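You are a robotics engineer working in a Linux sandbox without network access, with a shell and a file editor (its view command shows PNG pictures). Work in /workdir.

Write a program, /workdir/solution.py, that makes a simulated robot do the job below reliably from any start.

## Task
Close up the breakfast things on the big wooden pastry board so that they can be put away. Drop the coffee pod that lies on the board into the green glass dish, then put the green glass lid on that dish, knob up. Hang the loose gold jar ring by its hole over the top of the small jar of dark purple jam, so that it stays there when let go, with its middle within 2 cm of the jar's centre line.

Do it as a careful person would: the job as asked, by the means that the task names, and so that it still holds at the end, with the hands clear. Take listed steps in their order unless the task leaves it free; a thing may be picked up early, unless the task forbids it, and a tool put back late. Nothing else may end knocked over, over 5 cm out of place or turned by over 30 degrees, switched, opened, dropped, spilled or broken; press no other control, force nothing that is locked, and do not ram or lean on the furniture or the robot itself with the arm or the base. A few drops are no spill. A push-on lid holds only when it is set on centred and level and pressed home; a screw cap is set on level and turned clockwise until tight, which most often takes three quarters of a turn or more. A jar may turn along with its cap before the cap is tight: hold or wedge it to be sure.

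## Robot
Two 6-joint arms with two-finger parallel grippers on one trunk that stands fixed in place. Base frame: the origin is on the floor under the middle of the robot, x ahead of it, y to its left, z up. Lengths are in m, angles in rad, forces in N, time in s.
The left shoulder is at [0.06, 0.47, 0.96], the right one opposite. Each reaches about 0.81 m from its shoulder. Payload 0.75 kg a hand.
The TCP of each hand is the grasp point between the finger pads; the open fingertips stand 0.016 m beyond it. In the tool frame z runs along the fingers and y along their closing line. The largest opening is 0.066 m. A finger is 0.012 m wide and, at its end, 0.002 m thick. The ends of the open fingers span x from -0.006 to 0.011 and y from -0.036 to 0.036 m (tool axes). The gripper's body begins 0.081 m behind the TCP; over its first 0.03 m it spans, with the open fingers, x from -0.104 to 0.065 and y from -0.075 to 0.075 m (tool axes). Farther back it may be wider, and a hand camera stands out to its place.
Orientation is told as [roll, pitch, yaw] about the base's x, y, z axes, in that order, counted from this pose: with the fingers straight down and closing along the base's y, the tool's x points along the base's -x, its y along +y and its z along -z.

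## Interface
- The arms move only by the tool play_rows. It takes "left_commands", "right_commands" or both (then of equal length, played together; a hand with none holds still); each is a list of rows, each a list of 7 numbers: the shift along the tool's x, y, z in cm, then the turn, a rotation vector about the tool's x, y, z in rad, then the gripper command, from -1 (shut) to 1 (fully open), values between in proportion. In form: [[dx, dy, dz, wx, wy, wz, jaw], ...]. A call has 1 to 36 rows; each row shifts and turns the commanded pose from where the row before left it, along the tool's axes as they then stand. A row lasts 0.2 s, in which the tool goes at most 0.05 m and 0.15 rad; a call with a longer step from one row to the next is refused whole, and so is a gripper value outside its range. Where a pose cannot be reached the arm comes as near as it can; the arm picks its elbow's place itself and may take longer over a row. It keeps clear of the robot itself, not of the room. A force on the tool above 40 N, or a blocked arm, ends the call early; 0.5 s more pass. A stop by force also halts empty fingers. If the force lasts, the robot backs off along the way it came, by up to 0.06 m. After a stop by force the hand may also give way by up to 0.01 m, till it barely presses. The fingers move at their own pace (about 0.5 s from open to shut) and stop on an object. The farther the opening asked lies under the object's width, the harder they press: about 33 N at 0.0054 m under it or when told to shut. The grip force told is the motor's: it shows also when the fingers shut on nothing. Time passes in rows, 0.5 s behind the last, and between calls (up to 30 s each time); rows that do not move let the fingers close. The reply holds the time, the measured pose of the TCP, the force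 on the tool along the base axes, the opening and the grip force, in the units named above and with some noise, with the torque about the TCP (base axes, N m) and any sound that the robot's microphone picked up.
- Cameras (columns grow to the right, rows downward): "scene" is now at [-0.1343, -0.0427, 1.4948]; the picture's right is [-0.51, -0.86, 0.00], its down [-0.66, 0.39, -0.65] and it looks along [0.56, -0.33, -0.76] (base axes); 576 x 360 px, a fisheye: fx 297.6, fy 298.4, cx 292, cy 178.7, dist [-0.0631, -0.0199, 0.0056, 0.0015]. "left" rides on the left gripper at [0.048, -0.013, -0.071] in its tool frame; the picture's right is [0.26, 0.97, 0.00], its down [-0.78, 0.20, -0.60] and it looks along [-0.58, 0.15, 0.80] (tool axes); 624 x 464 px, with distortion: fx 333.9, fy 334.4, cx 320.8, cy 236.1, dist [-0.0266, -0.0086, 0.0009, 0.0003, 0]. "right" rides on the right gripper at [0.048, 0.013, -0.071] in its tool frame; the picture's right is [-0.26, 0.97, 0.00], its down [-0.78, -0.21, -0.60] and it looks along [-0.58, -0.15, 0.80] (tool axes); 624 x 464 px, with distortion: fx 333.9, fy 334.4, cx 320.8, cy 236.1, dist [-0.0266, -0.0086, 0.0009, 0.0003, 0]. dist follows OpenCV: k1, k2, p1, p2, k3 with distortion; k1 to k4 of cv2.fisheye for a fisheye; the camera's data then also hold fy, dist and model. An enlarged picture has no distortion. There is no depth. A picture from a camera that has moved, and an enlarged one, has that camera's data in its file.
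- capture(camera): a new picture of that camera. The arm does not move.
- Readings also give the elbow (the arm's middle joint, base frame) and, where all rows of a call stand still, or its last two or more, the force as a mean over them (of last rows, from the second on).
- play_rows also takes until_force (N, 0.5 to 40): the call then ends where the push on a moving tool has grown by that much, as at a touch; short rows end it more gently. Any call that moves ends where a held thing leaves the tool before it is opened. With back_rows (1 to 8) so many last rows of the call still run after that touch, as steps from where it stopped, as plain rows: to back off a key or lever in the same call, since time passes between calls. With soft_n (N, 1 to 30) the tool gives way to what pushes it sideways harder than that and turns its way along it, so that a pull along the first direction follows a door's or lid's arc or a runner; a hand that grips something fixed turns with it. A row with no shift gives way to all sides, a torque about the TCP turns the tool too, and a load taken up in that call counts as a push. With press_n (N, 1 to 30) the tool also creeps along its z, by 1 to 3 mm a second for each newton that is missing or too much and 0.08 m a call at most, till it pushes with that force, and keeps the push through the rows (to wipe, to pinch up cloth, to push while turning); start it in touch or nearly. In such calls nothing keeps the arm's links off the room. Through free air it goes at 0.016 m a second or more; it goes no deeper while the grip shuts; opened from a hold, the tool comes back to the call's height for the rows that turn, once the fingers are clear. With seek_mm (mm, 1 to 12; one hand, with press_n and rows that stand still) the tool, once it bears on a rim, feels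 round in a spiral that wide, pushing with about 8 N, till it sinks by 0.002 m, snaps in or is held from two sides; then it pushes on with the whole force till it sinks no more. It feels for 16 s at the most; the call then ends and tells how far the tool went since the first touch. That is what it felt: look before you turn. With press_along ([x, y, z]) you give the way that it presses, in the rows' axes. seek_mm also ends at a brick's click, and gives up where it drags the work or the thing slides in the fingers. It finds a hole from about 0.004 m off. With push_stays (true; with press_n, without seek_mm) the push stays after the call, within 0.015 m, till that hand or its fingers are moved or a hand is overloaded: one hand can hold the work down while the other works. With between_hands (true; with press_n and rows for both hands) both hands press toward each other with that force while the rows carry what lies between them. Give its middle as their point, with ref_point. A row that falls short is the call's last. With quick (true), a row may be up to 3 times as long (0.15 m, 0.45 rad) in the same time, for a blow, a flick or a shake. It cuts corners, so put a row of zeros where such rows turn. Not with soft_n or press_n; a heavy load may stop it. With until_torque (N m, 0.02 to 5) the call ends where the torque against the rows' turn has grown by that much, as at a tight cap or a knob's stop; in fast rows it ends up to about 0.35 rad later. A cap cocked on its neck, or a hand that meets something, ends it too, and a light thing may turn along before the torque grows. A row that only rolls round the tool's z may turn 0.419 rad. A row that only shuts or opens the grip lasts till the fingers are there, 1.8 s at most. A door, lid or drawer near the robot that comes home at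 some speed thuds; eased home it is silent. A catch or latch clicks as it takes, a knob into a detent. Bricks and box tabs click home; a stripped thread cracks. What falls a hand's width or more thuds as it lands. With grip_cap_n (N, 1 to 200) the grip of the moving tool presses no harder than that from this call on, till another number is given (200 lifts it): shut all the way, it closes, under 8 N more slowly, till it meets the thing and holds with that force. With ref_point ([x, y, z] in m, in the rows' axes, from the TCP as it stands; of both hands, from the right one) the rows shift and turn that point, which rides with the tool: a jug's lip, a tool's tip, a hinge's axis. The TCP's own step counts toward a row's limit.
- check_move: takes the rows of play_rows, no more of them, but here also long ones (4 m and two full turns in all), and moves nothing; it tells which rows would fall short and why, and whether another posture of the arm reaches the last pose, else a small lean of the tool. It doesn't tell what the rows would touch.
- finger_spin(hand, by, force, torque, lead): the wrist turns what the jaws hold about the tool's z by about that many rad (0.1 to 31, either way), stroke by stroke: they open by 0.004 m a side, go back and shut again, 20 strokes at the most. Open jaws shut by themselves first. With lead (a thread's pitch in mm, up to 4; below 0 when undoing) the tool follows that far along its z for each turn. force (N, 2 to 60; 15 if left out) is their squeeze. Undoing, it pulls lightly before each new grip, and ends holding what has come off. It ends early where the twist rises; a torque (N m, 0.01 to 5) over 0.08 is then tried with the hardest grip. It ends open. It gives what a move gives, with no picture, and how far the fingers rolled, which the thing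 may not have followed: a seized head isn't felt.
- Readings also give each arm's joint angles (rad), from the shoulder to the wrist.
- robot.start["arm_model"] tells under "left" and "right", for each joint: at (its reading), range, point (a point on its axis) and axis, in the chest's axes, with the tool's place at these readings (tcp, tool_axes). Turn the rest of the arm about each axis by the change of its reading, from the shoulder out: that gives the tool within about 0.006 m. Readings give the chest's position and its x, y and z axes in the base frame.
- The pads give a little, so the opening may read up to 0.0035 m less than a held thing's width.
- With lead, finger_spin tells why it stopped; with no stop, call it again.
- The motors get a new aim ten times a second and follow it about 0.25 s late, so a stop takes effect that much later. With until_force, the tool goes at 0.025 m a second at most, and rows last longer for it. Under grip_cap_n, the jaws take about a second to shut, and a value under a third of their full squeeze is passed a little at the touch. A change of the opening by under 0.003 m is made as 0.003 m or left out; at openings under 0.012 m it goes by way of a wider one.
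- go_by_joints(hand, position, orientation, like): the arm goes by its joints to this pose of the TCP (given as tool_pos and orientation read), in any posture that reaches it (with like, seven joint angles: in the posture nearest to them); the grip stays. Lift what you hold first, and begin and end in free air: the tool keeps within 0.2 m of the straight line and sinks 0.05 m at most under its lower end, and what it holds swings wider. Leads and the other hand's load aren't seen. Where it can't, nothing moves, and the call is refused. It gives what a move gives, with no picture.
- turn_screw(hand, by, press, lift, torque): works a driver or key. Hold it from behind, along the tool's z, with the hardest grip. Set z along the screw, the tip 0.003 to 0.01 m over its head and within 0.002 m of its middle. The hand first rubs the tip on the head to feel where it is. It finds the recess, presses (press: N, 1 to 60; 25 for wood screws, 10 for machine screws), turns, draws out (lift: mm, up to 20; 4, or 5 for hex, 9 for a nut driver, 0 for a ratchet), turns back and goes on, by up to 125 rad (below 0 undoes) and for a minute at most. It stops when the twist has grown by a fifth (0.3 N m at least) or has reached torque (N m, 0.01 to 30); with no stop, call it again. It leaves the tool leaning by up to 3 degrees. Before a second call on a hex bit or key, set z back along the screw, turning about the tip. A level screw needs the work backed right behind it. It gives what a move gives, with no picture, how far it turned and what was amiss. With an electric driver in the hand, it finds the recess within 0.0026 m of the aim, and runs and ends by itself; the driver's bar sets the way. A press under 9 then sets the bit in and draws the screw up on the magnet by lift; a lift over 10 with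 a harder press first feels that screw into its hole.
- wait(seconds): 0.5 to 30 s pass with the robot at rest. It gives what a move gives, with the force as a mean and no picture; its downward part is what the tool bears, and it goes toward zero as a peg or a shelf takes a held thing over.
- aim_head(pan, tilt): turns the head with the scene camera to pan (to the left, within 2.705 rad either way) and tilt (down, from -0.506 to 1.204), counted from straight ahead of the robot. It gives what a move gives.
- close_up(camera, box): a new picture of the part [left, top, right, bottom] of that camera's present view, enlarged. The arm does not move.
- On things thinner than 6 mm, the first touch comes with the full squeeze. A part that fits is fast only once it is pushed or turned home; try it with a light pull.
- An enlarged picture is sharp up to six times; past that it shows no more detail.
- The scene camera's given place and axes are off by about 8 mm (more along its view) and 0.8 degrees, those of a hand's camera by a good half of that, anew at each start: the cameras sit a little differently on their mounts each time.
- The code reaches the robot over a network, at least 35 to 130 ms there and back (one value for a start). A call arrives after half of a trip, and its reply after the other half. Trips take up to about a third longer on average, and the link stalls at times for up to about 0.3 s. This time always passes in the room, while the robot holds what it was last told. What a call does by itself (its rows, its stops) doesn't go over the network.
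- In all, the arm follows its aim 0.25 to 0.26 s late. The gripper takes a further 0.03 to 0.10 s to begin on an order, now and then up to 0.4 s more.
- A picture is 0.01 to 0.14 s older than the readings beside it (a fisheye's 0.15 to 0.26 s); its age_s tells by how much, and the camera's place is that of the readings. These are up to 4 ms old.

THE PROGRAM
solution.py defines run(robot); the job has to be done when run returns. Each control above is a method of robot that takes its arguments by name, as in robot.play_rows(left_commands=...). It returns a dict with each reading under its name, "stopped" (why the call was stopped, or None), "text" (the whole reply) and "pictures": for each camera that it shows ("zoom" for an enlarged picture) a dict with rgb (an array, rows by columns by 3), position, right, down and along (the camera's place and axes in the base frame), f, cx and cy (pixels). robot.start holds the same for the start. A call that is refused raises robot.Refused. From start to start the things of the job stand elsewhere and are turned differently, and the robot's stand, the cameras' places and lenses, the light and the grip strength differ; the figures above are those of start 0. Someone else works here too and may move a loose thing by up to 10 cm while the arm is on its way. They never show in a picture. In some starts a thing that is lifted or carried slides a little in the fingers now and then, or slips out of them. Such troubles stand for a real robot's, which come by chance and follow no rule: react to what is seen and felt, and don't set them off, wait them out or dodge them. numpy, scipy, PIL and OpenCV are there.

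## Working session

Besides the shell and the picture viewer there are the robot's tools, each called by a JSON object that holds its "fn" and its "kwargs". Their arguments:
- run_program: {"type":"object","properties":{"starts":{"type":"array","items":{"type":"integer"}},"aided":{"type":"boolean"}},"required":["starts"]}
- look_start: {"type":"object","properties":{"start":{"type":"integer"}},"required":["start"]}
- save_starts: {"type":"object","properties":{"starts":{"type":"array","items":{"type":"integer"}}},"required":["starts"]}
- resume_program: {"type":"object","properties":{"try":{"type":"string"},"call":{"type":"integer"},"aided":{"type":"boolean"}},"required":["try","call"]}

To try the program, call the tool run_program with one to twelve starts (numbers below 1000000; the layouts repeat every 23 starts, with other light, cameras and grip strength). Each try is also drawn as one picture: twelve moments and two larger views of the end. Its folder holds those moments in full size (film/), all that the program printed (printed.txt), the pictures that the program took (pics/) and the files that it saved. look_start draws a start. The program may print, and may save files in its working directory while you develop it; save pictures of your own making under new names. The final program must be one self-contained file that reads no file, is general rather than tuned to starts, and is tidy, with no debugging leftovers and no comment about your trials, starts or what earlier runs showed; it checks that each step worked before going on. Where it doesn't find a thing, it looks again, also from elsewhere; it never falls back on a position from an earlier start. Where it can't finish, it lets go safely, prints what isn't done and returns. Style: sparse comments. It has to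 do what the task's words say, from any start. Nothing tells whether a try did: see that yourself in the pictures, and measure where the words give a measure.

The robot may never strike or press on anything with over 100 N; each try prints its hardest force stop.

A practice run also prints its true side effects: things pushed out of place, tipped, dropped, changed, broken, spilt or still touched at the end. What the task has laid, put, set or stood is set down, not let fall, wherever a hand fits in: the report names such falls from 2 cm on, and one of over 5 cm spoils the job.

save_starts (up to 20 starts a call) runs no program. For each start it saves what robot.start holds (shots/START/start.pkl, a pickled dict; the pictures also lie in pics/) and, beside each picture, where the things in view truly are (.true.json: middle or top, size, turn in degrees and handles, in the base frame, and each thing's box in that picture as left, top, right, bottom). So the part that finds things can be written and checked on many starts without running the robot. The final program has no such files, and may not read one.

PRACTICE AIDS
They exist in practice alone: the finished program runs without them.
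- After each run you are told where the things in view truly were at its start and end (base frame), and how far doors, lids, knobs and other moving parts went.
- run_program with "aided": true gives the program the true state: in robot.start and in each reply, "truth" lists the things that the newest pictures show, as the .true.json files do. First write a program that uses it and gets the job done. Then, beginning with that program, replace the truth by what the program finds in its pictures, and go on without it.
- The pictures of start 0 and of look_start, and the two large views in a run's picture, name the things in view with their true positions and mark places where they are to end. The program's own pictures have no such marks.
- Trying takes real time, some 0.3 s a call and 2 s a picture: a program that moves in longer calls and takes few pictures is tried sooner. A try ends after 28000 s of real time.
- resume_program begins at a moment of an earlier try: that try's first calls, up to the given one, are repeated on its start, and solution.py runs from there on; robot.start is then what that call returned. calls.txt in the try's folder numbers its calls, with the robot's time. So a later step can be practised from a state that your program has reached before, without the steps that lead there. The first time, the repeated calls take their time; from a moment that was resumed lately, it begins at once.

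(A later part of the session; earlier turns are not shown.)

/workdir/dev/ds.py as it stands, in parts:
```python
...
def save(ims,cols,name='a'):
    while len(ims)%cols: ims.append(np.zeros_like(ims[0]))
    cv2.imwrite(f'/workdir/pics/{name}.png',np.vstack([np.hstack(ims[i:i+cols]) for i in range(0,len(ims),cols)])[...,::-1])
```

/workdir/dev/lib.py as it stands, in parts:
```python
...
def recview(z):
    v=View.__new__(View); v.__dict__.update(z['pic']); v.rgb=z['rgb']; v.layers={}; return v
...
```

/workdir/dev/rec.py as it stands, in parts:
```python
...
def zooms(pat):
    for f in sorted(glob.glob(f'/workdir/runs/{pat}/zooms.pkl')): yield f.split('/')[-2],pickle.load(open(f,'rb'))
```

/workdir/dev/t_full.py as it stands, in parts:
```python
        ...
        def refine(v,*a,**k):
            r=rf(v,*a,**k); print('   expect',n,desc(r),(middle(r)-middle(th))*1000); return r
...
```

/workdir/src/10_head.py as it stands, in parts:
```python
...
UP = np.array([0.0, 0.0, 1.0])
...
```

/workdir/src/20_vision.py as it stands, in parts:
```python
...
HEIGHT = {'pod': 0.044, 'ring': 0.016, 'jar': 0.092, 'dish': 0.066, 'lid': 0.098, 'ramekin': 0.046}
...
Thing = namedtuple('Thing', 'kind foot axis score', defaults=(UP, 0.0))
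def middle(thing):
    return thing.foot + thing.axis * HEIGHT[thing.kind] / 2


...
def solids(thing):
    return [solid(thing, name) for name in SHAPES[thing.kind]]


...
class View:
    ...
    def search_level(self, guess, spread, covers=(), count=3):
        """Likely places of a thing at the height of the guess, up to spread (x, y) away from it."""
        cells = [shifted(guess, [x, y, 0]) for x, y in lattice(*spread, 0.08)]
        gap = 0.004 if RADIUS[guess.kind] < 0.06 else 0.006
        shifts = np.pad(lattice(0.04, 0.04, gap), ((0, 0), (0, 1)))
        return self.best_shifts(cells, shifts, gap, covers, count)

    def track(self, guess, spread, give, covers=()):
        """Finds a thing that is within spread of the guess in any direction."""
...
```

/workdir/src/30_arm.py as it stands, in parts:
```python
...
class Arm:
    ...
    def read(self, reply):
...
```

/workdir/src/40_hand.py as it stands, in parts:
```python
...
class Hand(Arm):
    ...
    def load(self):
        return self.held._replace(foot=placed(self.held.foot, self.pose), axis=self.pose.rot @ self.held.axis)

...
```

{"fn": "run_program", "kwargs": {"starts": [100,101,102,103,104,105,106,107,108,109,110,111]}}

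```text
start 100: the program ran to its end; ended at 185 s after 155 calls; force stops 0; side effects: none; picture: runs/065_start100/film.png
truly, at the start (base frame, m): coffee pod middle [0.457, 0.235, 0.956], turned 0.0 degrees; candy dish middle [0.477, 0.015, 0.967], turned 0.0 degrees; candy dish lid middle [0.477, -0.135, 0.983], turned 0.0 degrees; jar ring middle [0.459, 0.14, 0.942], turned 0.0 degrees; preserve jar middle [0.552, 0.13, 0.98], turned 0.0 degrees; ramekin middle [0.547, 0.245, 0.957], turned 0.0 degrees
truly, at the end (base frame, m): candy dish middle [0.477, 0.015, 0.967], turned 0.0 degrees; candy dish lid middle [0.469, 0.018, 1.049], turned 17.0 degrees; jar ring middle [0.556, 0.122, 1.023], turned -24.0 degrees; preserve jar middle [0.544, 0.12, 0.98], turned -6.0 degrees; ramekin middle [0.547, 0.245, 0.957], turned 0.0 degrees
truly, parts that move: island top drawer slides from 0 (shut) to 410 (open) mm: 0 at the start, 0 to 0 on the way, 0 at the end
Done.

start 101: the program ran to its end; ended at 183 s after 159 calls; force stops 0; side effects: none; picture: runs/065_start101/film.png
truly, at the start (base frame, m): coffee pod middle [0.475, 0.185, 0.956], turned 0.0 degrees; candy dish middle [0.495, -0.035, 0.967], turned 0.0 degrees; candy dish lid middle [0.495, -0.185, 0.983], turned 0.0 degrees; jar ring middle [0.477, 0.09, 0.942], turned 0.0 degrees; preserve jar middle [0.57, 0.08, 0.98], turned 0.0 degrees; ramekin middle [0.565, 0.195, 0.957], turned 0.0 degrees
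truly, at the end (base frame, m): candy dish middle [0.495, -0.035, 0.967], turned 0.0 degrees; candy dish lid middle [0.493, -0.037, 1.049], turned 39.0 degrees; jar ring middle [0.564, 0.076, 1.004], turned -27.0 degrees; preserve jar middle [0.562, 0.077, 0.98], turned 1.0 degrees; ramekin middle [0.565, 0.195, 0.957], turned 0.0 degrees
truly, parts that move: island top drawer slides from 0 (shut) to 410 (open) mm: 0 at the start, 0 to 0 on the way, 0 at the end
Done.

start 102: the program ran to its end; ended at 244 s after 190 calls; force stops 0; side effects: none; picture: runs/065_start102/film.png
truly, at the start (base frame, m): coffee pod middle [0.4, 0.135, 0.956], turned 0.0 degrees; candy dish middle [0.42, -0.085, 0.967], turned 0.0 degrees; candy dish lid middle [0.42, -0.235, 0.983], turned 0.0 degrees; jar ring middle [0.402, 0.04, 0.942], turned 0.0 degrees; preserve jar middle [0.495, 0.03, 0.98], turned 0.0 degrees; ramekin middle [0.49, 0.145, 0.957], turned 0.0 degrees
truly, at the end (base frame, m): candy dish middle [0.42, -0.085, 0.967], turned 0.0 degrees; candy dish lid middle [0.417, -0.087, 1.049], turned 33.0 degrees; jar ring middle [0.494, 0.032, 1.004], turned 13.0 degrees; preserve jar middle [0.493, 0.031, 0.98], turned 9.0 degrees; ramekin middle [0.49, 0.145, 0.957], turned 0.0 degrees
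truly, parts that move: island top drawer slides from 0 (shut) to 410 (open) mm: 0 at the start, 0 to 0 on the way, 0 at the end
Setback: the ring has slid to the ends of the fingers
Done.

start 103: the program ran to its end; ended at 183 s after 150 calls; force stops 0; side effects: none; picture: runs/065_start103/film.png
truly, at the start (base frame, m): coffee pod middle [0.489, 0.185, 0.956], turned 0.0 degrees; candy dish middle [0.509, -0.035, 0.967], turned 0.0 degrees; candy dish lid middle [0.509, -0.185, 0.983], turned 0.0 degrees; jar ring middle [0.491, 0.09, 0.942], turned 0.0 degrees; preserve jar middle [0.584, 0.08, 0.98], turned 0.0 degrees; ramekin middle [0.579, 0.195, 0.957], turned 0.0 degrees
truly, at the end (base frame, m): candy dish middle [0.509, -0.035, 0.967], turned 0.0 degrees; candy dish lid middle [0.501, -0.032, 1.049], turned 25.0 degrees; jar ring middle [0.588, 0.082, 1.004], turned -35.0 degrees; preserve jar middle [0.585, 0.083, 0.98], turned -2.0 degrees; ramekin middle [0.579, 0.195, 0.957], turned 0.0 degrees
truly, parts that move: island top drawer slides from 0 (shut) to 410 (open) mm: 0 at the start, 0 to 0 on the way, 0 at the end
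Done.

start 104: the program ran to its end; ended at 240 s after 194 calls; force stops 0; side effects: none; picture: runs/065_start104/film.png
truly, at the start (base frame, m): coffee pod middle [0.555, 0.226, 0.956], turned 0.0 degrees; candy dish middle [0.575, 0.006, 0.967], turned 0.0 degrees; candy dish lid middle [0.575, -0.144, 0.983], turned 0.0 degrees; jar ring middle [0.557, 0.131, 0.942], turned 0.0 degrees; preserve jar middle [0.65, 0.121, 0.98], turned 0.0 degrees
truly, at the end (base frame, m): candy dish middle [0.575, 0.006, 0.967], turned 0.0 degrees; candy dish lid middle [0.572, 0.007, 1.049], turned 37.0 degrees; jar ring middle [0.65, 0.121, 1.004], turned -22.0 degrees; preserve jar middle [0.648, 0.122, 0.98], turned -1.0 degrees
truly, parts that move: island top drawer slides from 0 (shut) to 410 (open) mm: 0 at the start, 0 to 0 on the way, 0 at the end
Setback: the ring has slid to the ends of the fingers
Done.

start 105: the program ran to its end; ended at 194 s after 168 calls; force stops 0; side effects: none; picture: runs/065_start105/film.png
truly, at the start (base frame, m): coffee pod middle [0.474, 0.185, 0.956], turned 0.0 degrees; candy dish middle [0.494, -0.035, 0.967], turned 0.0 degrees; candy dish lid middle [0.494, -0.185, 0.983], turned 0.0 degrees; jar ring middle [0.476, 0.09, 0.942], turned 0.0 degrees; preserve jar middle [0.569, 0.08, 0.98], turned 0.0 degrees; ramekin middle [0.564, 0.195, 0.957], turned 0.0 degrees
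truly, at the end (base frame, m): candy dish middle [0.494, -0.035, 0.967], turned 0.0 degrees; candy dish lid middle [0.492, -0.035, 1.049], turned 31.0 degrees; jar ring middle [0.572, 0.081, 1.004], turned -22.0 degrees; preserve jar middle [0.57, 0.082, 0.98], turned 1.0 degrees; ramekin middle [0.564, 0.195, 0.957], turned 0.0 degrees
truly, parts that move: island top drawer slides from 0 (shut) to 410 (open) mm: 0 at the start, 0 to 0 on the way, 0 at the end
Setback: the lid has been moved
Done.

start 106: the program ran to its end; ended at 458 s after 307 calls; force stops 0; side effects: none; picture: runs/065_start106/film.png
truly, at the start (base frame, m): coffee pod middle [0.495, 0.185, 0.956], turned 0.0 degrees; candy dish middle [0.515, -0.035, 0.967], turned 0.0 degrees; candy dish lid middle [0.515, -0.185, 0.983], turned 0.0 degrees; jar ring middle [0.497, 0.09, 0.942], turned 0.0 degrees; preserve jar middle [0.59, 0.08, 0.98], turned 0.0 degrees; ramekin middle [0.585, 0.195, 0.957], turned 0.0 degrees
truly, at the end (base frame, m): candy dish middle [0.515, -0.035, 0.967], turned 0.0 degrees; candy dish lid middle [0.514, -0.037, 1.049], turned 26.0 degrees; jar ring middle [0.596, 0.076, 1.004], turned -22.0 degrees; preserve jar middle [0.594, 0.077, 0.98], turned -6.0 degrees; ramekin middle [0.585, 0.195, 0.957], turned 0.0 degrees
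truly, parts that move: island top drawer slides from 0 (shut) to 410 (open) mm: 0 at the start, 0 to 0 on the way, 0 at the end
Setback: the ring does not go over the jar
Done.

start 107: the program ran to its end; ended at 331 s after 238 calls; force stops 0; side effects: none; picture: runs/065_start107/film.png
truly, at the start (base frame, m): coffee pod middle [0.503, 0.135, 0.956], turned 0.0 degrees; candy dish middle [0.523, -0.085, 0.967], turned 0.0 degrees; candy dish lid middle [0.523, -0.235, 0.983], turned 0.0 degrees; jar ring middle [0.505, 0.04, 0.942], turned 0.0 degrees; preserve jar middle [0.598, 0.03, 0.98], turned 0.0 degrees
truly, at the end (base frame, m): candy dish middle [0.523, -0.085, 0.967], turned 0.0 degrees; candy dish lid middle [0.523, -0.084, 1.049], turned 34.0 degrees; jar ring middle [0.601, 0.034, 1.025], turned -27.0 degrees; preserve jar middle [0.605, 0.029, 0.98], turned -10.0 degrees
truly, parts that move: island top drawer slides from 0 (shut) to 410 (open) mm: 0 at the start, 0 to 0 on the way, 0 at the end
Setback: the lid has been moved
Done.

start 108: the program ran to its end; ended at 184 s after 211 calls; force stops 0; side effects: none; picture: runs/065_start108/film.png
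truly, at the start (base frame, m): coffee pod middle [0.463, 0.185, 0.956], turned 0.0 degrees; candy dish middle [0.483, -0.035, 0.967], turned 0.0 degrees; candy dish lid middle [0.483, -0.185, 0.983], turned 0.0 degrees; jar ring middle [0.465, 0.09, 0.942], turned 0.0 degrees; preserve jar middle [0.558, 0.08, 0.98], turned 0.0 degrees; ramekin middle [0.553, 0.195, 0.957], turned 0.0 degrees
truly, at the end (base frame, m): candy dish middle [0.483, -0.035, 0.967], turned 0.0 degrees; candy dish lid middle [0.479, -0.036, 1.049], turned 26.0 degrees; jar ring middle [0.524, 0.032, 0.968], turned -34.0 degrees; preserve jar middle [0.558, 0.08, 0.98], turned 0.0 degrees; ramekin middle [0.553, 0.195, 0.957], turned 0.0 degrees
truly, parts that move: island top drawer slides from 0 (shut) to 410 (open) mm: 0 at the start, 0 to 0 on the way, 0 at the end
Setback: the left arm was stopped: stopped in row 3 (left hand): the held thing left the tool; the commanded pose is now the measured one
Setback: there is no room to take the ring
Setback: there is no room to take the ring
Setback: there is no room to take the ring
Setback: there is no room to take the ring
Setback: there is no room to take the ring
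Not done: ring onto jar

start 109: the program ran to its end; ended at 373 s after 260 calls; force stops 1, the hardest at 40 N; side effects: none; picture: runs/065_start109/film.png
truly, at the start (base frame, m): coffee pod middle [0.464, 0.135, 0.956], turned 0.0 degrees; candy dish middle [0.484, -0.085, 0.967], turned 0.0 degrees; candy dish lid middle [0.484, -0.235, 0.983], turned 0.0 degrees; jar ring middle [0.466, 0.04, 0.942], turned 0.0 degrees; preserve jar middle [0.559, 0.03, 0.98], turned 0.0 degrees
truly, at the end (base frame, m): candy dish middle [0.484, -0.085, 0.967], turned 0.0 degrees; candy dish lid middle [0.48, -0.083, 1.049], turned 41.0 degrees; jar ring middle [0.64, -0.01, 1.025], turned -14.0 degrees; preserve jar middle [0.643, -0.016, 0.98], turned -1.0 degrees
truly, parts that move: island top drawer slides from 0 (shut) to 410 (open) mm: 0 at the start, 0 to 0 on the way, 0 at the end
Setback: the jar cannot be seen from the side
Setback: the jar has been moved
Done.

start 110: the program ran to its end; ended at 217 s after 179 calls; force stops 0; side effects: none; picture: runs/065_start110/film.png
truly, at the start (base frame, m): coffee pod middle [0.494, 0.185, 0.956], turned 0.0 degrees; candy dish middle [0.514, -0.035, 0.967], turned 0.0 degrees; candy dish lid middle [0.514, -0.185, 0.983], turned 0.0 degrees; jar ring middle [0.496, 0.09, 0.942], turned 0.0 degrees; preserve jar middle [0.589, 0.08, 0.98], turned 0.0 degrees; ramekin middle [0.584, 0.195, 0.957], turned 0.0 degrees
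truly, at the end (base frame, m): candy dish middle [0.514, -0.035, 0.967], turned 0.0 degrees; candy dish lid middle [0.512, -0.035, 1.049], turned 32.0 degrees; jar ring middle [0.592, 0.08, 1.004], turned -28.0 degrees; preserve jar middle [0.59, 0.081, 0.98], turned -2.0 degrees; ramekin middle [0.584, 0.195, 0.957], turned 0.0 degrees
truly, parts that move: island top drawer slides from 0 (shut) to 410 (open) mm: 0 at the start, 0 to 0 on the way, 0 at the end
Setback: the right arm was stopped: stopped in row 8 (right hand): the held thing left the tool; the commanded pose is now the measured one
Done.

start 111: the program ran to its end; ended at 335 s after 263 calls; force stops 0; side effects: none; picture: runs/065_start111/film.png
truly, at the start (base frame, m): coffee pod middle [0.555, 0.159, 0.956], turned 0.0 degrees; candy dish middle [0.575, -0.061, 0.967], turned 0.0 degrees; candy dish lid middle [0.575, -0.211, 0.983], turned 0.0 degrees; jar ring middle [0.557, 0.064, 0.942], turned 0.0 degrees; preserve jar middle [0.65, 0.054, 0.98], turned 0.0 degrees
truly, at the end (base frame, m): candy dish middle [0.575, -0.061, 0.967], turned 0.0 degrees; candy dish lid middle [0.573, -0.062, 1.049], turned 25.0 degrees; jar ring middle [0.653, 0.056, 1.004], turned -23.0 degrees; preserve jar middle [0.65, 0.057, 0.98], turned -1.0 degrees
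truly, parts that move: island top drawer slides from 0 (shut) to 410 (open) mm: 0 at the start, 0 to 0 on the way, 0 at the end
Setback: the lid has been moved
Setback: the ring has slid to the ends of the fingers
Setback: the ring has slid to the ends of the fingers
Done.
```

```bash
cd /workdir; ls runs/065_start108 runs/065_start108/film; ls runs/065_start108/pics | wc -l; sed -n 1,3p runs/065_start108/calls.txt; grep -n -i "stop" runs/065_start108/calls.txt runs/065_start109/calls.txt | cut -c1-250
```

```text
runs/065_start108:
calls.txt
film
film.png
pics
printed.txt
solution.py

runs/065_start108/film:
00_0s.png
01_15s.png
02_26s.png
03_47s.png
04_59s.png
05_76s.png
06_88s.png
07_106s.png
08_118s.png
09_143s.png
10_161s.png
11_184s.png
250
1 1.9 s go_by_joints
2 2.7 s play_rows
3 2.8 s capture
```

View /workdir/runs/065_start108/film.png

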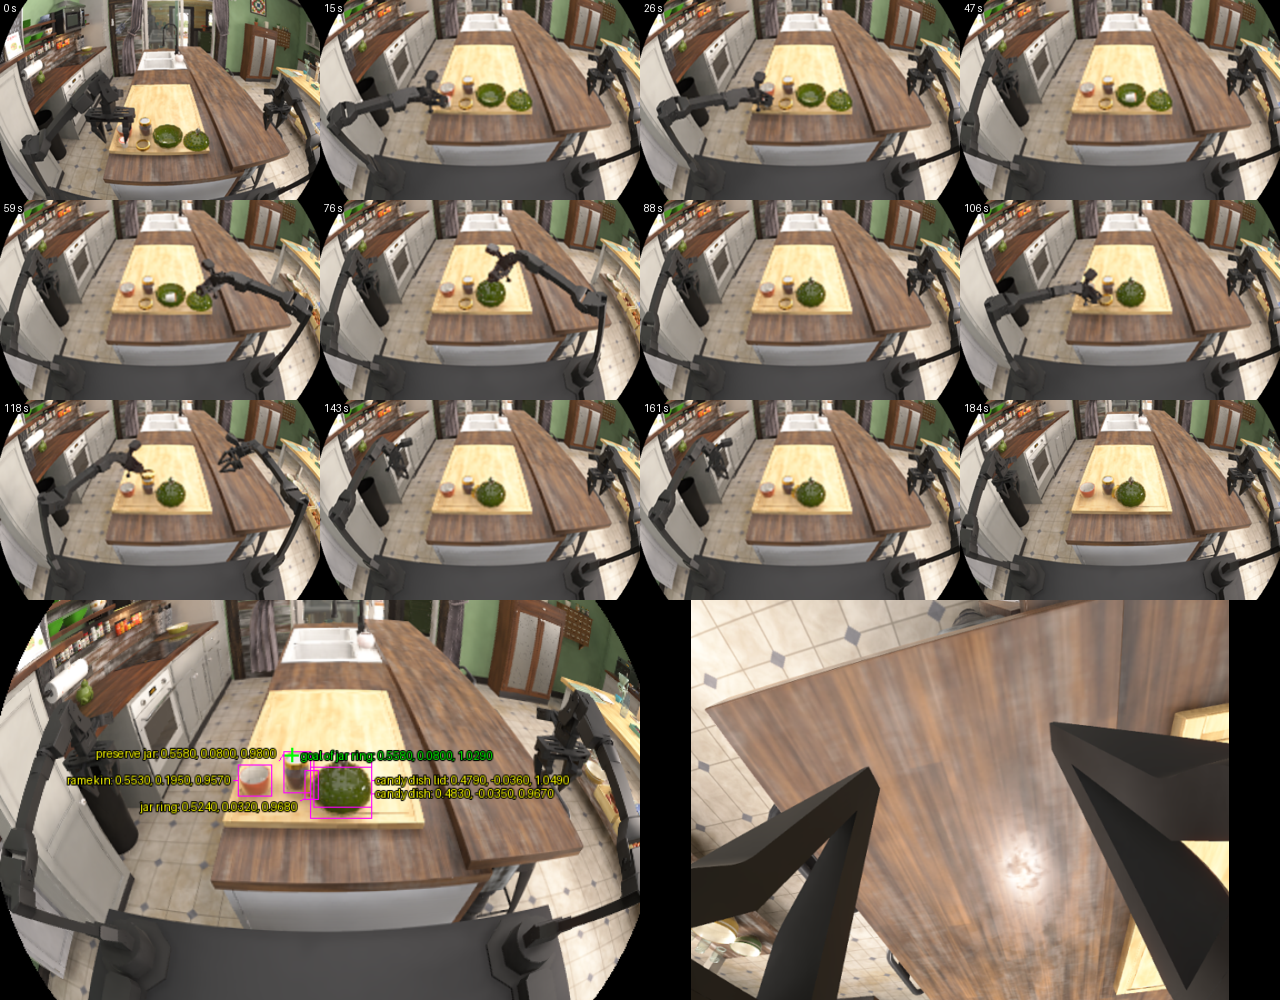

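View /workdir/runs/065_start100/film.png

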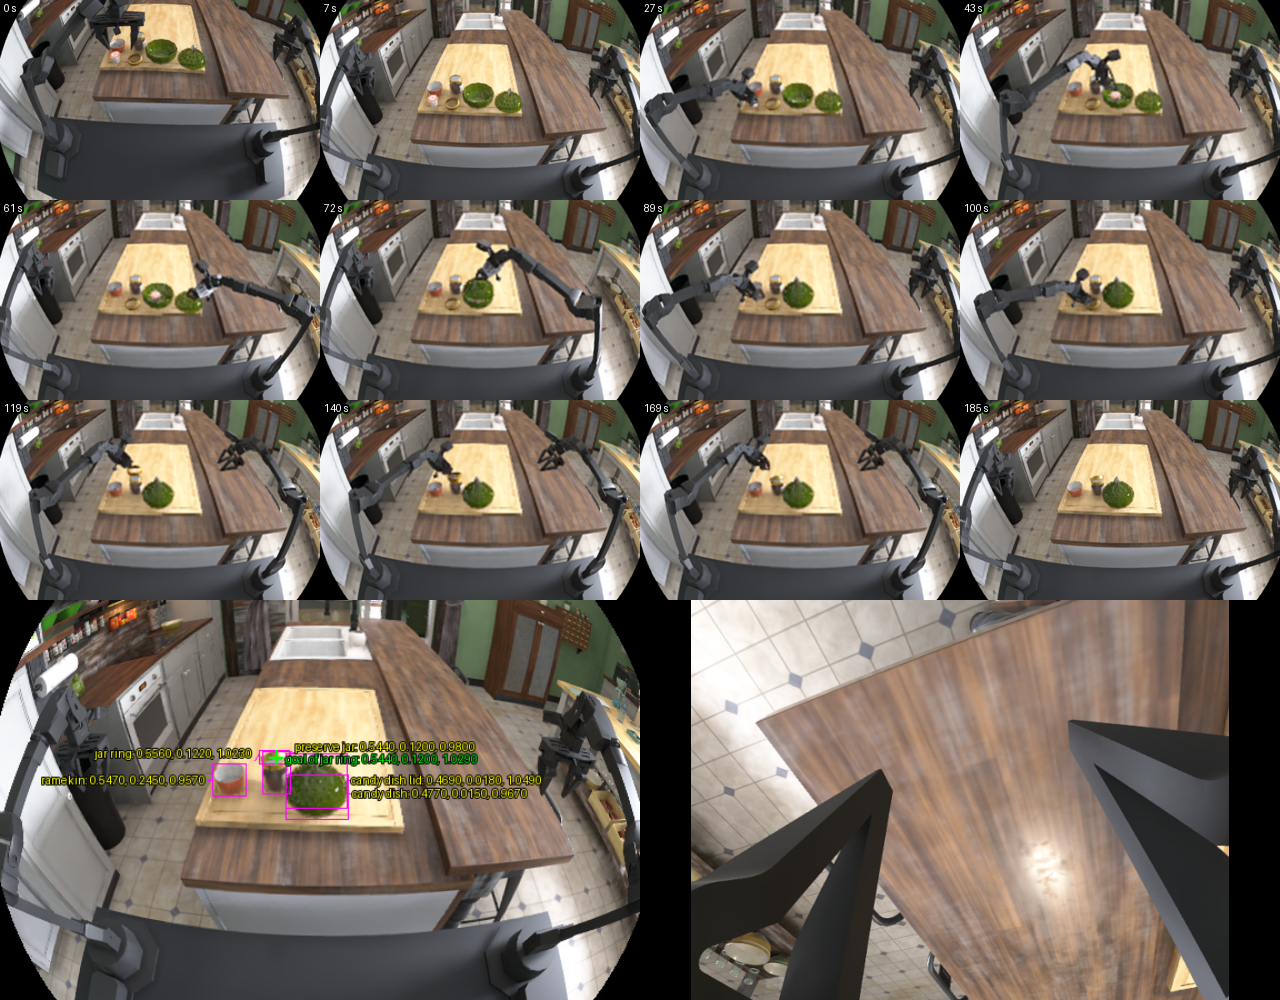

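```bash
cd /workdir; sed -n 84,122p runs/065_start108/calls.txt | tr '\n' ';'; echo; ls runs/065_start108/pics | grep png | sed -n 30,70p | tr '\n' ' '; echo; cat dev/lib.py; grep -h "LETGO.* lid" runs/05[89]*/log.txt runs/06[12]*/log.txt | cut -d' ' -f5- | tr '\n' ';'
```

```text
84 73.5 s play_rows;85 74.5 s play_rows;86 75.5 s play_rows;87 76.5 s play_rows;88 78.2 s play_rows;89 79.2 s play_rows;90 81.6 s play_rows;91 85.8 s play_rows;92 86.6 s go_by_joints;93 88.0 s play_rows;94 88.0 s close_up;95 88.2 s close_up;96 88.3 s close_up;97 88.4 s close_up;98 92.9 s play_rows;99 93.9 s play_rows;100 93.9 s close_up;101 94.0 s capture;102 95.3 s play_rows;103 96.8 s play_rows;104 97.8 s play_rows;105 97.9 s capture;106 99.3 s play_rows;107 100.3 s play_rows;108 100.4 s capture;109 101.7 s play_rows;110 102.6 s play_rows;111 103.8 s play_rows;112 105.6 s play_rows;113 105.7 s capture;114 110.0 s play_rows;115 111.0 s play_rows;116 112.0 s play_rows;117 112.0 s capture;118 112.3 s close_up;119 112.4 s close_up;120 112.5 s close_up;121 115.0 s play_rows;122 116.0 s play_rows;
058_zoom.png 059_zoom.png 060_zoom.png 061_zoom.png 062_zoom.png 063_zoom.png 064_zoom.png 065_zoom.png 066_zoom.png 071_zoom.png 072_right.png 075_right.png 078_right.png 082_right.png 091_right.png 092_zoom.png 093_zoom.png 108_zoom.png 109_zoom.png 110_zoom.png 111_zoom.png 115_zoom.png 116_left.png 120_left.png 124_left.png 130_left.png 135_right.png 136_zoom.png 137_zoom.png 138_zoom.png 145_left.png 146_zoom.png 147_zoom.png 148_zoom.png 149_zoom.png 162_zoom.png 163_zoom.png 164_zoom.png 165_zoom.png 166_zoom.png 167_zoom.png 
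import sys,glob,json,pickle
from PIL import Image
exec(''.join(open(f).read() for f in sorted(glob.glob('/workdir/src/*.py'))))
np.set_printoptions(precision=1,suppress=True,linewidth=200)
def picview(path):
    d=json.load(open(path+'.json')); d['rgb']=np.array(Image.open(path+'.png').convert('RGB')); return View(d)
def recview(z):
    v=View.__new__(View); v.__dict__.update(z['pic']); v.rgb=z['rgb']; v.layers={}; return v
def desc(t): return f"{t.kind} foot={t.foot*1000} ax={t.axis[:2]*57.3} sc={t.score:.2f}"
[40. 62.] [-3.  2. 82.] 0 0.0244;[45. 67.] [-5. -1. 82.] 1 0.0246;[66. 47.] [ 1. -3. 82.] 1 0.0244;[45. 61.] [-5.  0. 85.] 3 0.0249;[50. 61.] [-6.  4. 82.] 1 0.0247;[55. 53.] [-6.  0. 87.] 4 0.0246;[41. 78.] [-1. -1. 85.] 2 0.0243;[41. 69.] [-3.  4. 82.] 0 0.0246;[47. 65.] [-4.  2. 82.] 0 0.0248;[54. 51.] [-6. -2. 85.] 2 0.0248;[53. 52.] [-2.  0. 84.] 2 0.0251;[61. 42.] [ 4.  0. 82.] 0 0.0248;[56. 52.] [ 1. -1. 82.] 0 0.0237;[60. 50.] [ 2. -1. 82.] 0 0.0248;[56. 53.] [-7.  2. 86.] 2 0.0246;[57. 52.] [-5. -1. 85.] 2 0.0245;[43. 66.] [ -3. -15.  84.] 1 0.0249;[43. 65.] [-4. -1. 82.] 0 0.0252;[37. 56.] [ -3. -17.  84.] 2 0.0234;[42. 70.] [ 0. -2. 82.] 0 0.025;[46. 57.] [ -2. -15.  84.] 1 0.025;[51. 59.] [-2.  2. 82.] 0 0.0242;[46. 56.] [  2. -16.  83.] 1 0.0252;[ 47. -75.] [-1. -2. 82.] 0 0.0234;
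```

```bash
cd /workdir; sed -n 121,137p runs/065_start108/calls.txt | tr '\n' ';'; cat > /tmp/lidt.py <<'E'
exec(open('/workdir/dev/lib.py').read())
import re
for d in sorted(glob.glob('/workdir/runs/05[89]*')+glob.glob('/workdir/runs/06[12]*')):
    try: Z=pickle.load(open(d+'/zooms.pkl','rb'))
    except: continue
    for l in open(d+'/log.txt'):
        if l.startswith('LETGO') and ' lid ' in l:
            n=int(l.split()[1]); z=[z for z in Z if z['call']==n]
            if not z: continue
            z=z[0]; v=recview(z); dish=Thing(*z['things']['dish'])
            T=z['truth']; t=(np.array(T['candy dish lid']['centre'])-T['candy dish']['centre'])*1000
            guess=Thing('lid',dish.foot+HEIGHT['dish']*UP)
            lid=v.track(guess,0.02,(0.02,0.02,0.002,0.1),solids(dish))
            e=(middle(lid)-middle(dish))*1000
            z2=[z for z in Z if z['call']>n][0]; T=z2['truth']; t2=(np.array(T['candy dish lid']['centre'])-T['candy dish']['centre'])*1000
            l2=recview(z2).track(guess,0.02,(0.02,0.02,0.002,0.1),solids(dish))
            print(d[-11:],t.round(),'err',(e-t).round(1),'%.2f'%lid.score,'| after',t2.round(),'err',((middle(l2)-middle(dish))*1000-t2).round(1))
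E
python3 /tmp/lidt.py
```

```text
121 115.0 s play_rows;122 116.0 s play_rows;123 117.0 s play_rows;124 118.0 s play_rows;125 118.9 s play_rows;126 119.0 s capture;127 119.2 s close_up;128 119.3 s close_up;129 119.5 s close_up;130 119.6 s close_up;131 121.5 s play_rows;132 122.5 s play_rows;133 124.9 s play_rows;134 129.1 s play_rows;135 129.9 s go_by_joints;136 130.9 s play_rows;137 133.3 s play_rows;/058_start0 [-3.  2. 82.] err [-1.  -1.3 -0.1] 0.42 | after [-3.  3. 82.] err [ 2.  -2.3 -2.4]
058_start11 [-5. -1. 82.] err [-2.6  0.2  0.1] 0.45 | after [-6. -1. 82.] err [ 2.1 -1.1 -2.6]
058_start12 [ 1. -3. 82.] err [-1.2  0.7 -0.2] 0.32 | after [ 1. -3. 82.] err [-1.   0.8 -0.5]
058_start13 [-5.  0. 85.] err [  0.1   2.8 -10.5] 0.43 | after [-7.  0. 82.] err [ 5.1 -0.3 -5.2]
058_start14 [-6.  4. 82.] err [ 0.2  2.  -9.7] 0.44 | after [-7.  4. 82.] err [ 5.3 -1.3 -5.1]
058_start19 [-6.  0. 87.] err [ 4.1  1.  -4.9] 0.42 | after [-7.  3. 82.] err [ 6.7 -0.8 -5.3]
/058_start5 [-1. -1. 85.] err [-0.8  0.1 -2.9] 0.43 | after [ 0. -1. 82.] err [-3.  -0.1 -0.2]
/058_start7 [-3.  4. 82.] err [-0.8 -1.3  0.1] 0.50 | after [-3.  4. 82.] err [ 2.2 -1.3 -2.1]
059_start11 [-4.  2. 82.] err [-2.3 -1.   0. ] 0.47 | after [-3.  1. 82.] err [ 1.7 -0.5 -2.6]
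059_start19 [-6. -2. 85.] err [ 2.2  1.7 -3. ] 0.41 | after [-5.  0. 82.] err [ 3.6 -0.8 -3.2]
061_start19 [-2.  0. 84.] err [-0.2  1.7 -2.3] 0.40 | after [-2.  1. 82.] err [ 2.9 -0.2 -2.9]
061_start35 [ 4.  0. 82.] err [2.7 1.1 0.3] 0.29 | after [ 4.  0. 82.] err [-2.1 -0.9  2.1]
061_start42 [ 1. -1. 82.] err [-6.   6.2 -5.1] 0.35 | after [ 1. -1. 82.] err [ 1.1  0.2 -0.3]
061_start58 [ 2. -1. 82.] err [-4.8  1.4  0. ] 0.32 | after [ 2. -1. 82.] err [-0.  -0.2 -0.2]
061_start65 [-7.  2. 86.] err [ 0.9 -0.5 -4. ] 0.42 | after [-7.  3. 82.] err [ 6.2 -1.4 -5.4]
061_start88 [-5. -1. 85.] err [  1.7   4.9 -10.6] 0.40 | after [-5.  1. 82.] err [ 3.7 -0.6 -3.3]
062_start16 [ -3. -15.  84.] err [-2.9  0.7 -8.9] 0.38 | after [ -2. -15.  82.] err [ 0.5 -0.1 -0. ]
062_start16 [-4. -1. 82.] err [0.1 0.4 0.2] 0.43 | after [-4. -1. 82.] err [ 3.7  0.2 -2.4]
062_start17 [ -3. -17.  84.] err [ 2.3 -2.2 -0.8] 0.43 | after [ -2. -18.  82.] err [-0.6  0.6  0.5]
062_start17 [ 0. -2. 82.] err [0.9 0.  0.1] 0.42 | after [ 0. -2. 82.] err [ 0.3  0.8 -0.1]
062_start18 [ -2. -15.  84.] err [ 4.3 -0.6 -3.8] 0.41 | after [ -2. -15.  82.] err [ 3.2 -0.6 -2.9]
062_start18 [-2.  2. 82.] err [-3.2 -0.5 -0.1] 0.44 | after [-2.  2. 82.] err [ 2.7 -1.  -2.7]
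062_start22 [  2. -16.  83.] err [-0.9 -3.1 -1.4] 0.44 | after [  2. -16.  82.] err [ 0.7  0.3 -0.4]
062_start22 [-1. -2. 82.] err [-0.6  0.8  0. ] 0.40 | after [-1. -2. 82.] err [ 0.7  0.8 -0.3]
```

```bash
cd /workdir; python3 - <<'E'
from PIL import Image
import glob
fs=sorted(f for f in glob.glob('runs/065_start108/pics/*.png') if 135<=int(f.split('/')[-1][:3])<=185)
print([f[-12:] for f in fs])
sel=['130_left','135_right']+[f.split('/')[-1][:-4] for f in fs if 'left' in f or 'right' in f][1:4]+['163_zoom']
ims=[Image.open(f'runs/065_start108/pics/{s}.png').convert('RGB').resize((400,300)) for s in sel[:6]]
W=Image.new('RGB',(1200,600))
for i,m in enumerate(ims): W.paste(m,(400*(i%3),300*(i//3)))
W.save('/tmp/m.png'); print(sel)
E
```

```text
['35_right.png', '136_zoom.png', '137_zoom.png', '138_zoom.png', '145_left.png', '146_zoom.png', '147_zoom.png', '148_zoom.png', '149_zoom.png', '162_zoom.png', '163_zoom.png', '164_zoom.png', '165_zoom.png', '166_zoom.png', '167_zoom.png', '170_left.png', '171_zoom.png', '172_zoom.png', '173_zoom.png', '175_zoom.png', '176_zoom.png', '177_zoom.png', '178_zoom.png', '179_zoom.png', '180_zoom.png', '181_zoom.png', '182_zoom.png', '185_left.png']
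['130_left', '135_right', '145_left', '170_left', '185_left', '163_zoom']
```

View /tmp/m.png

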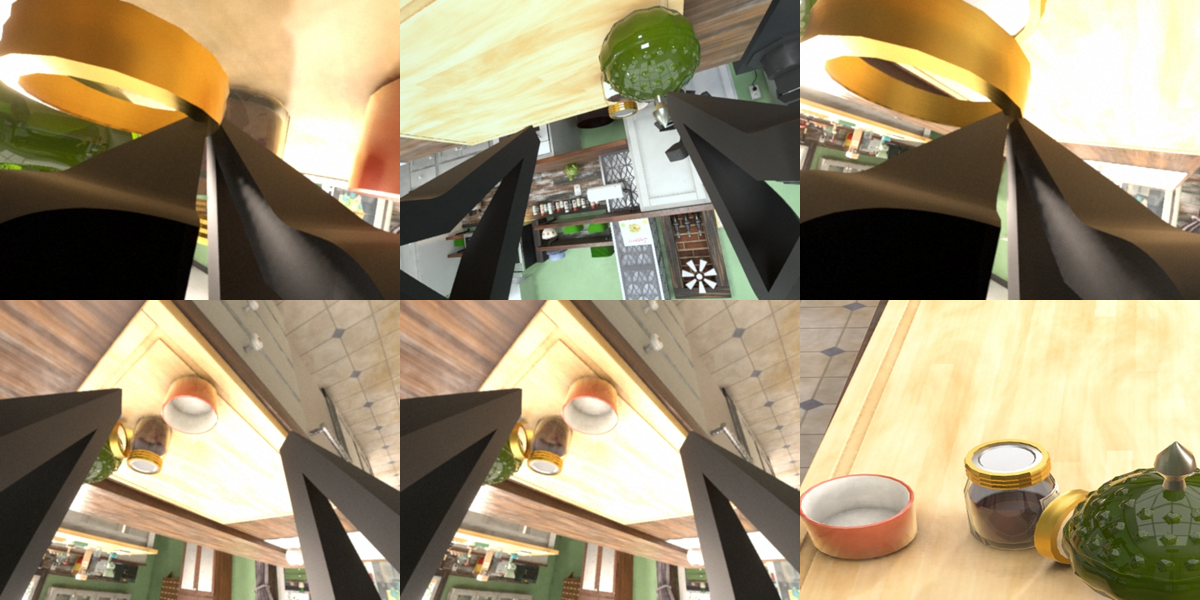

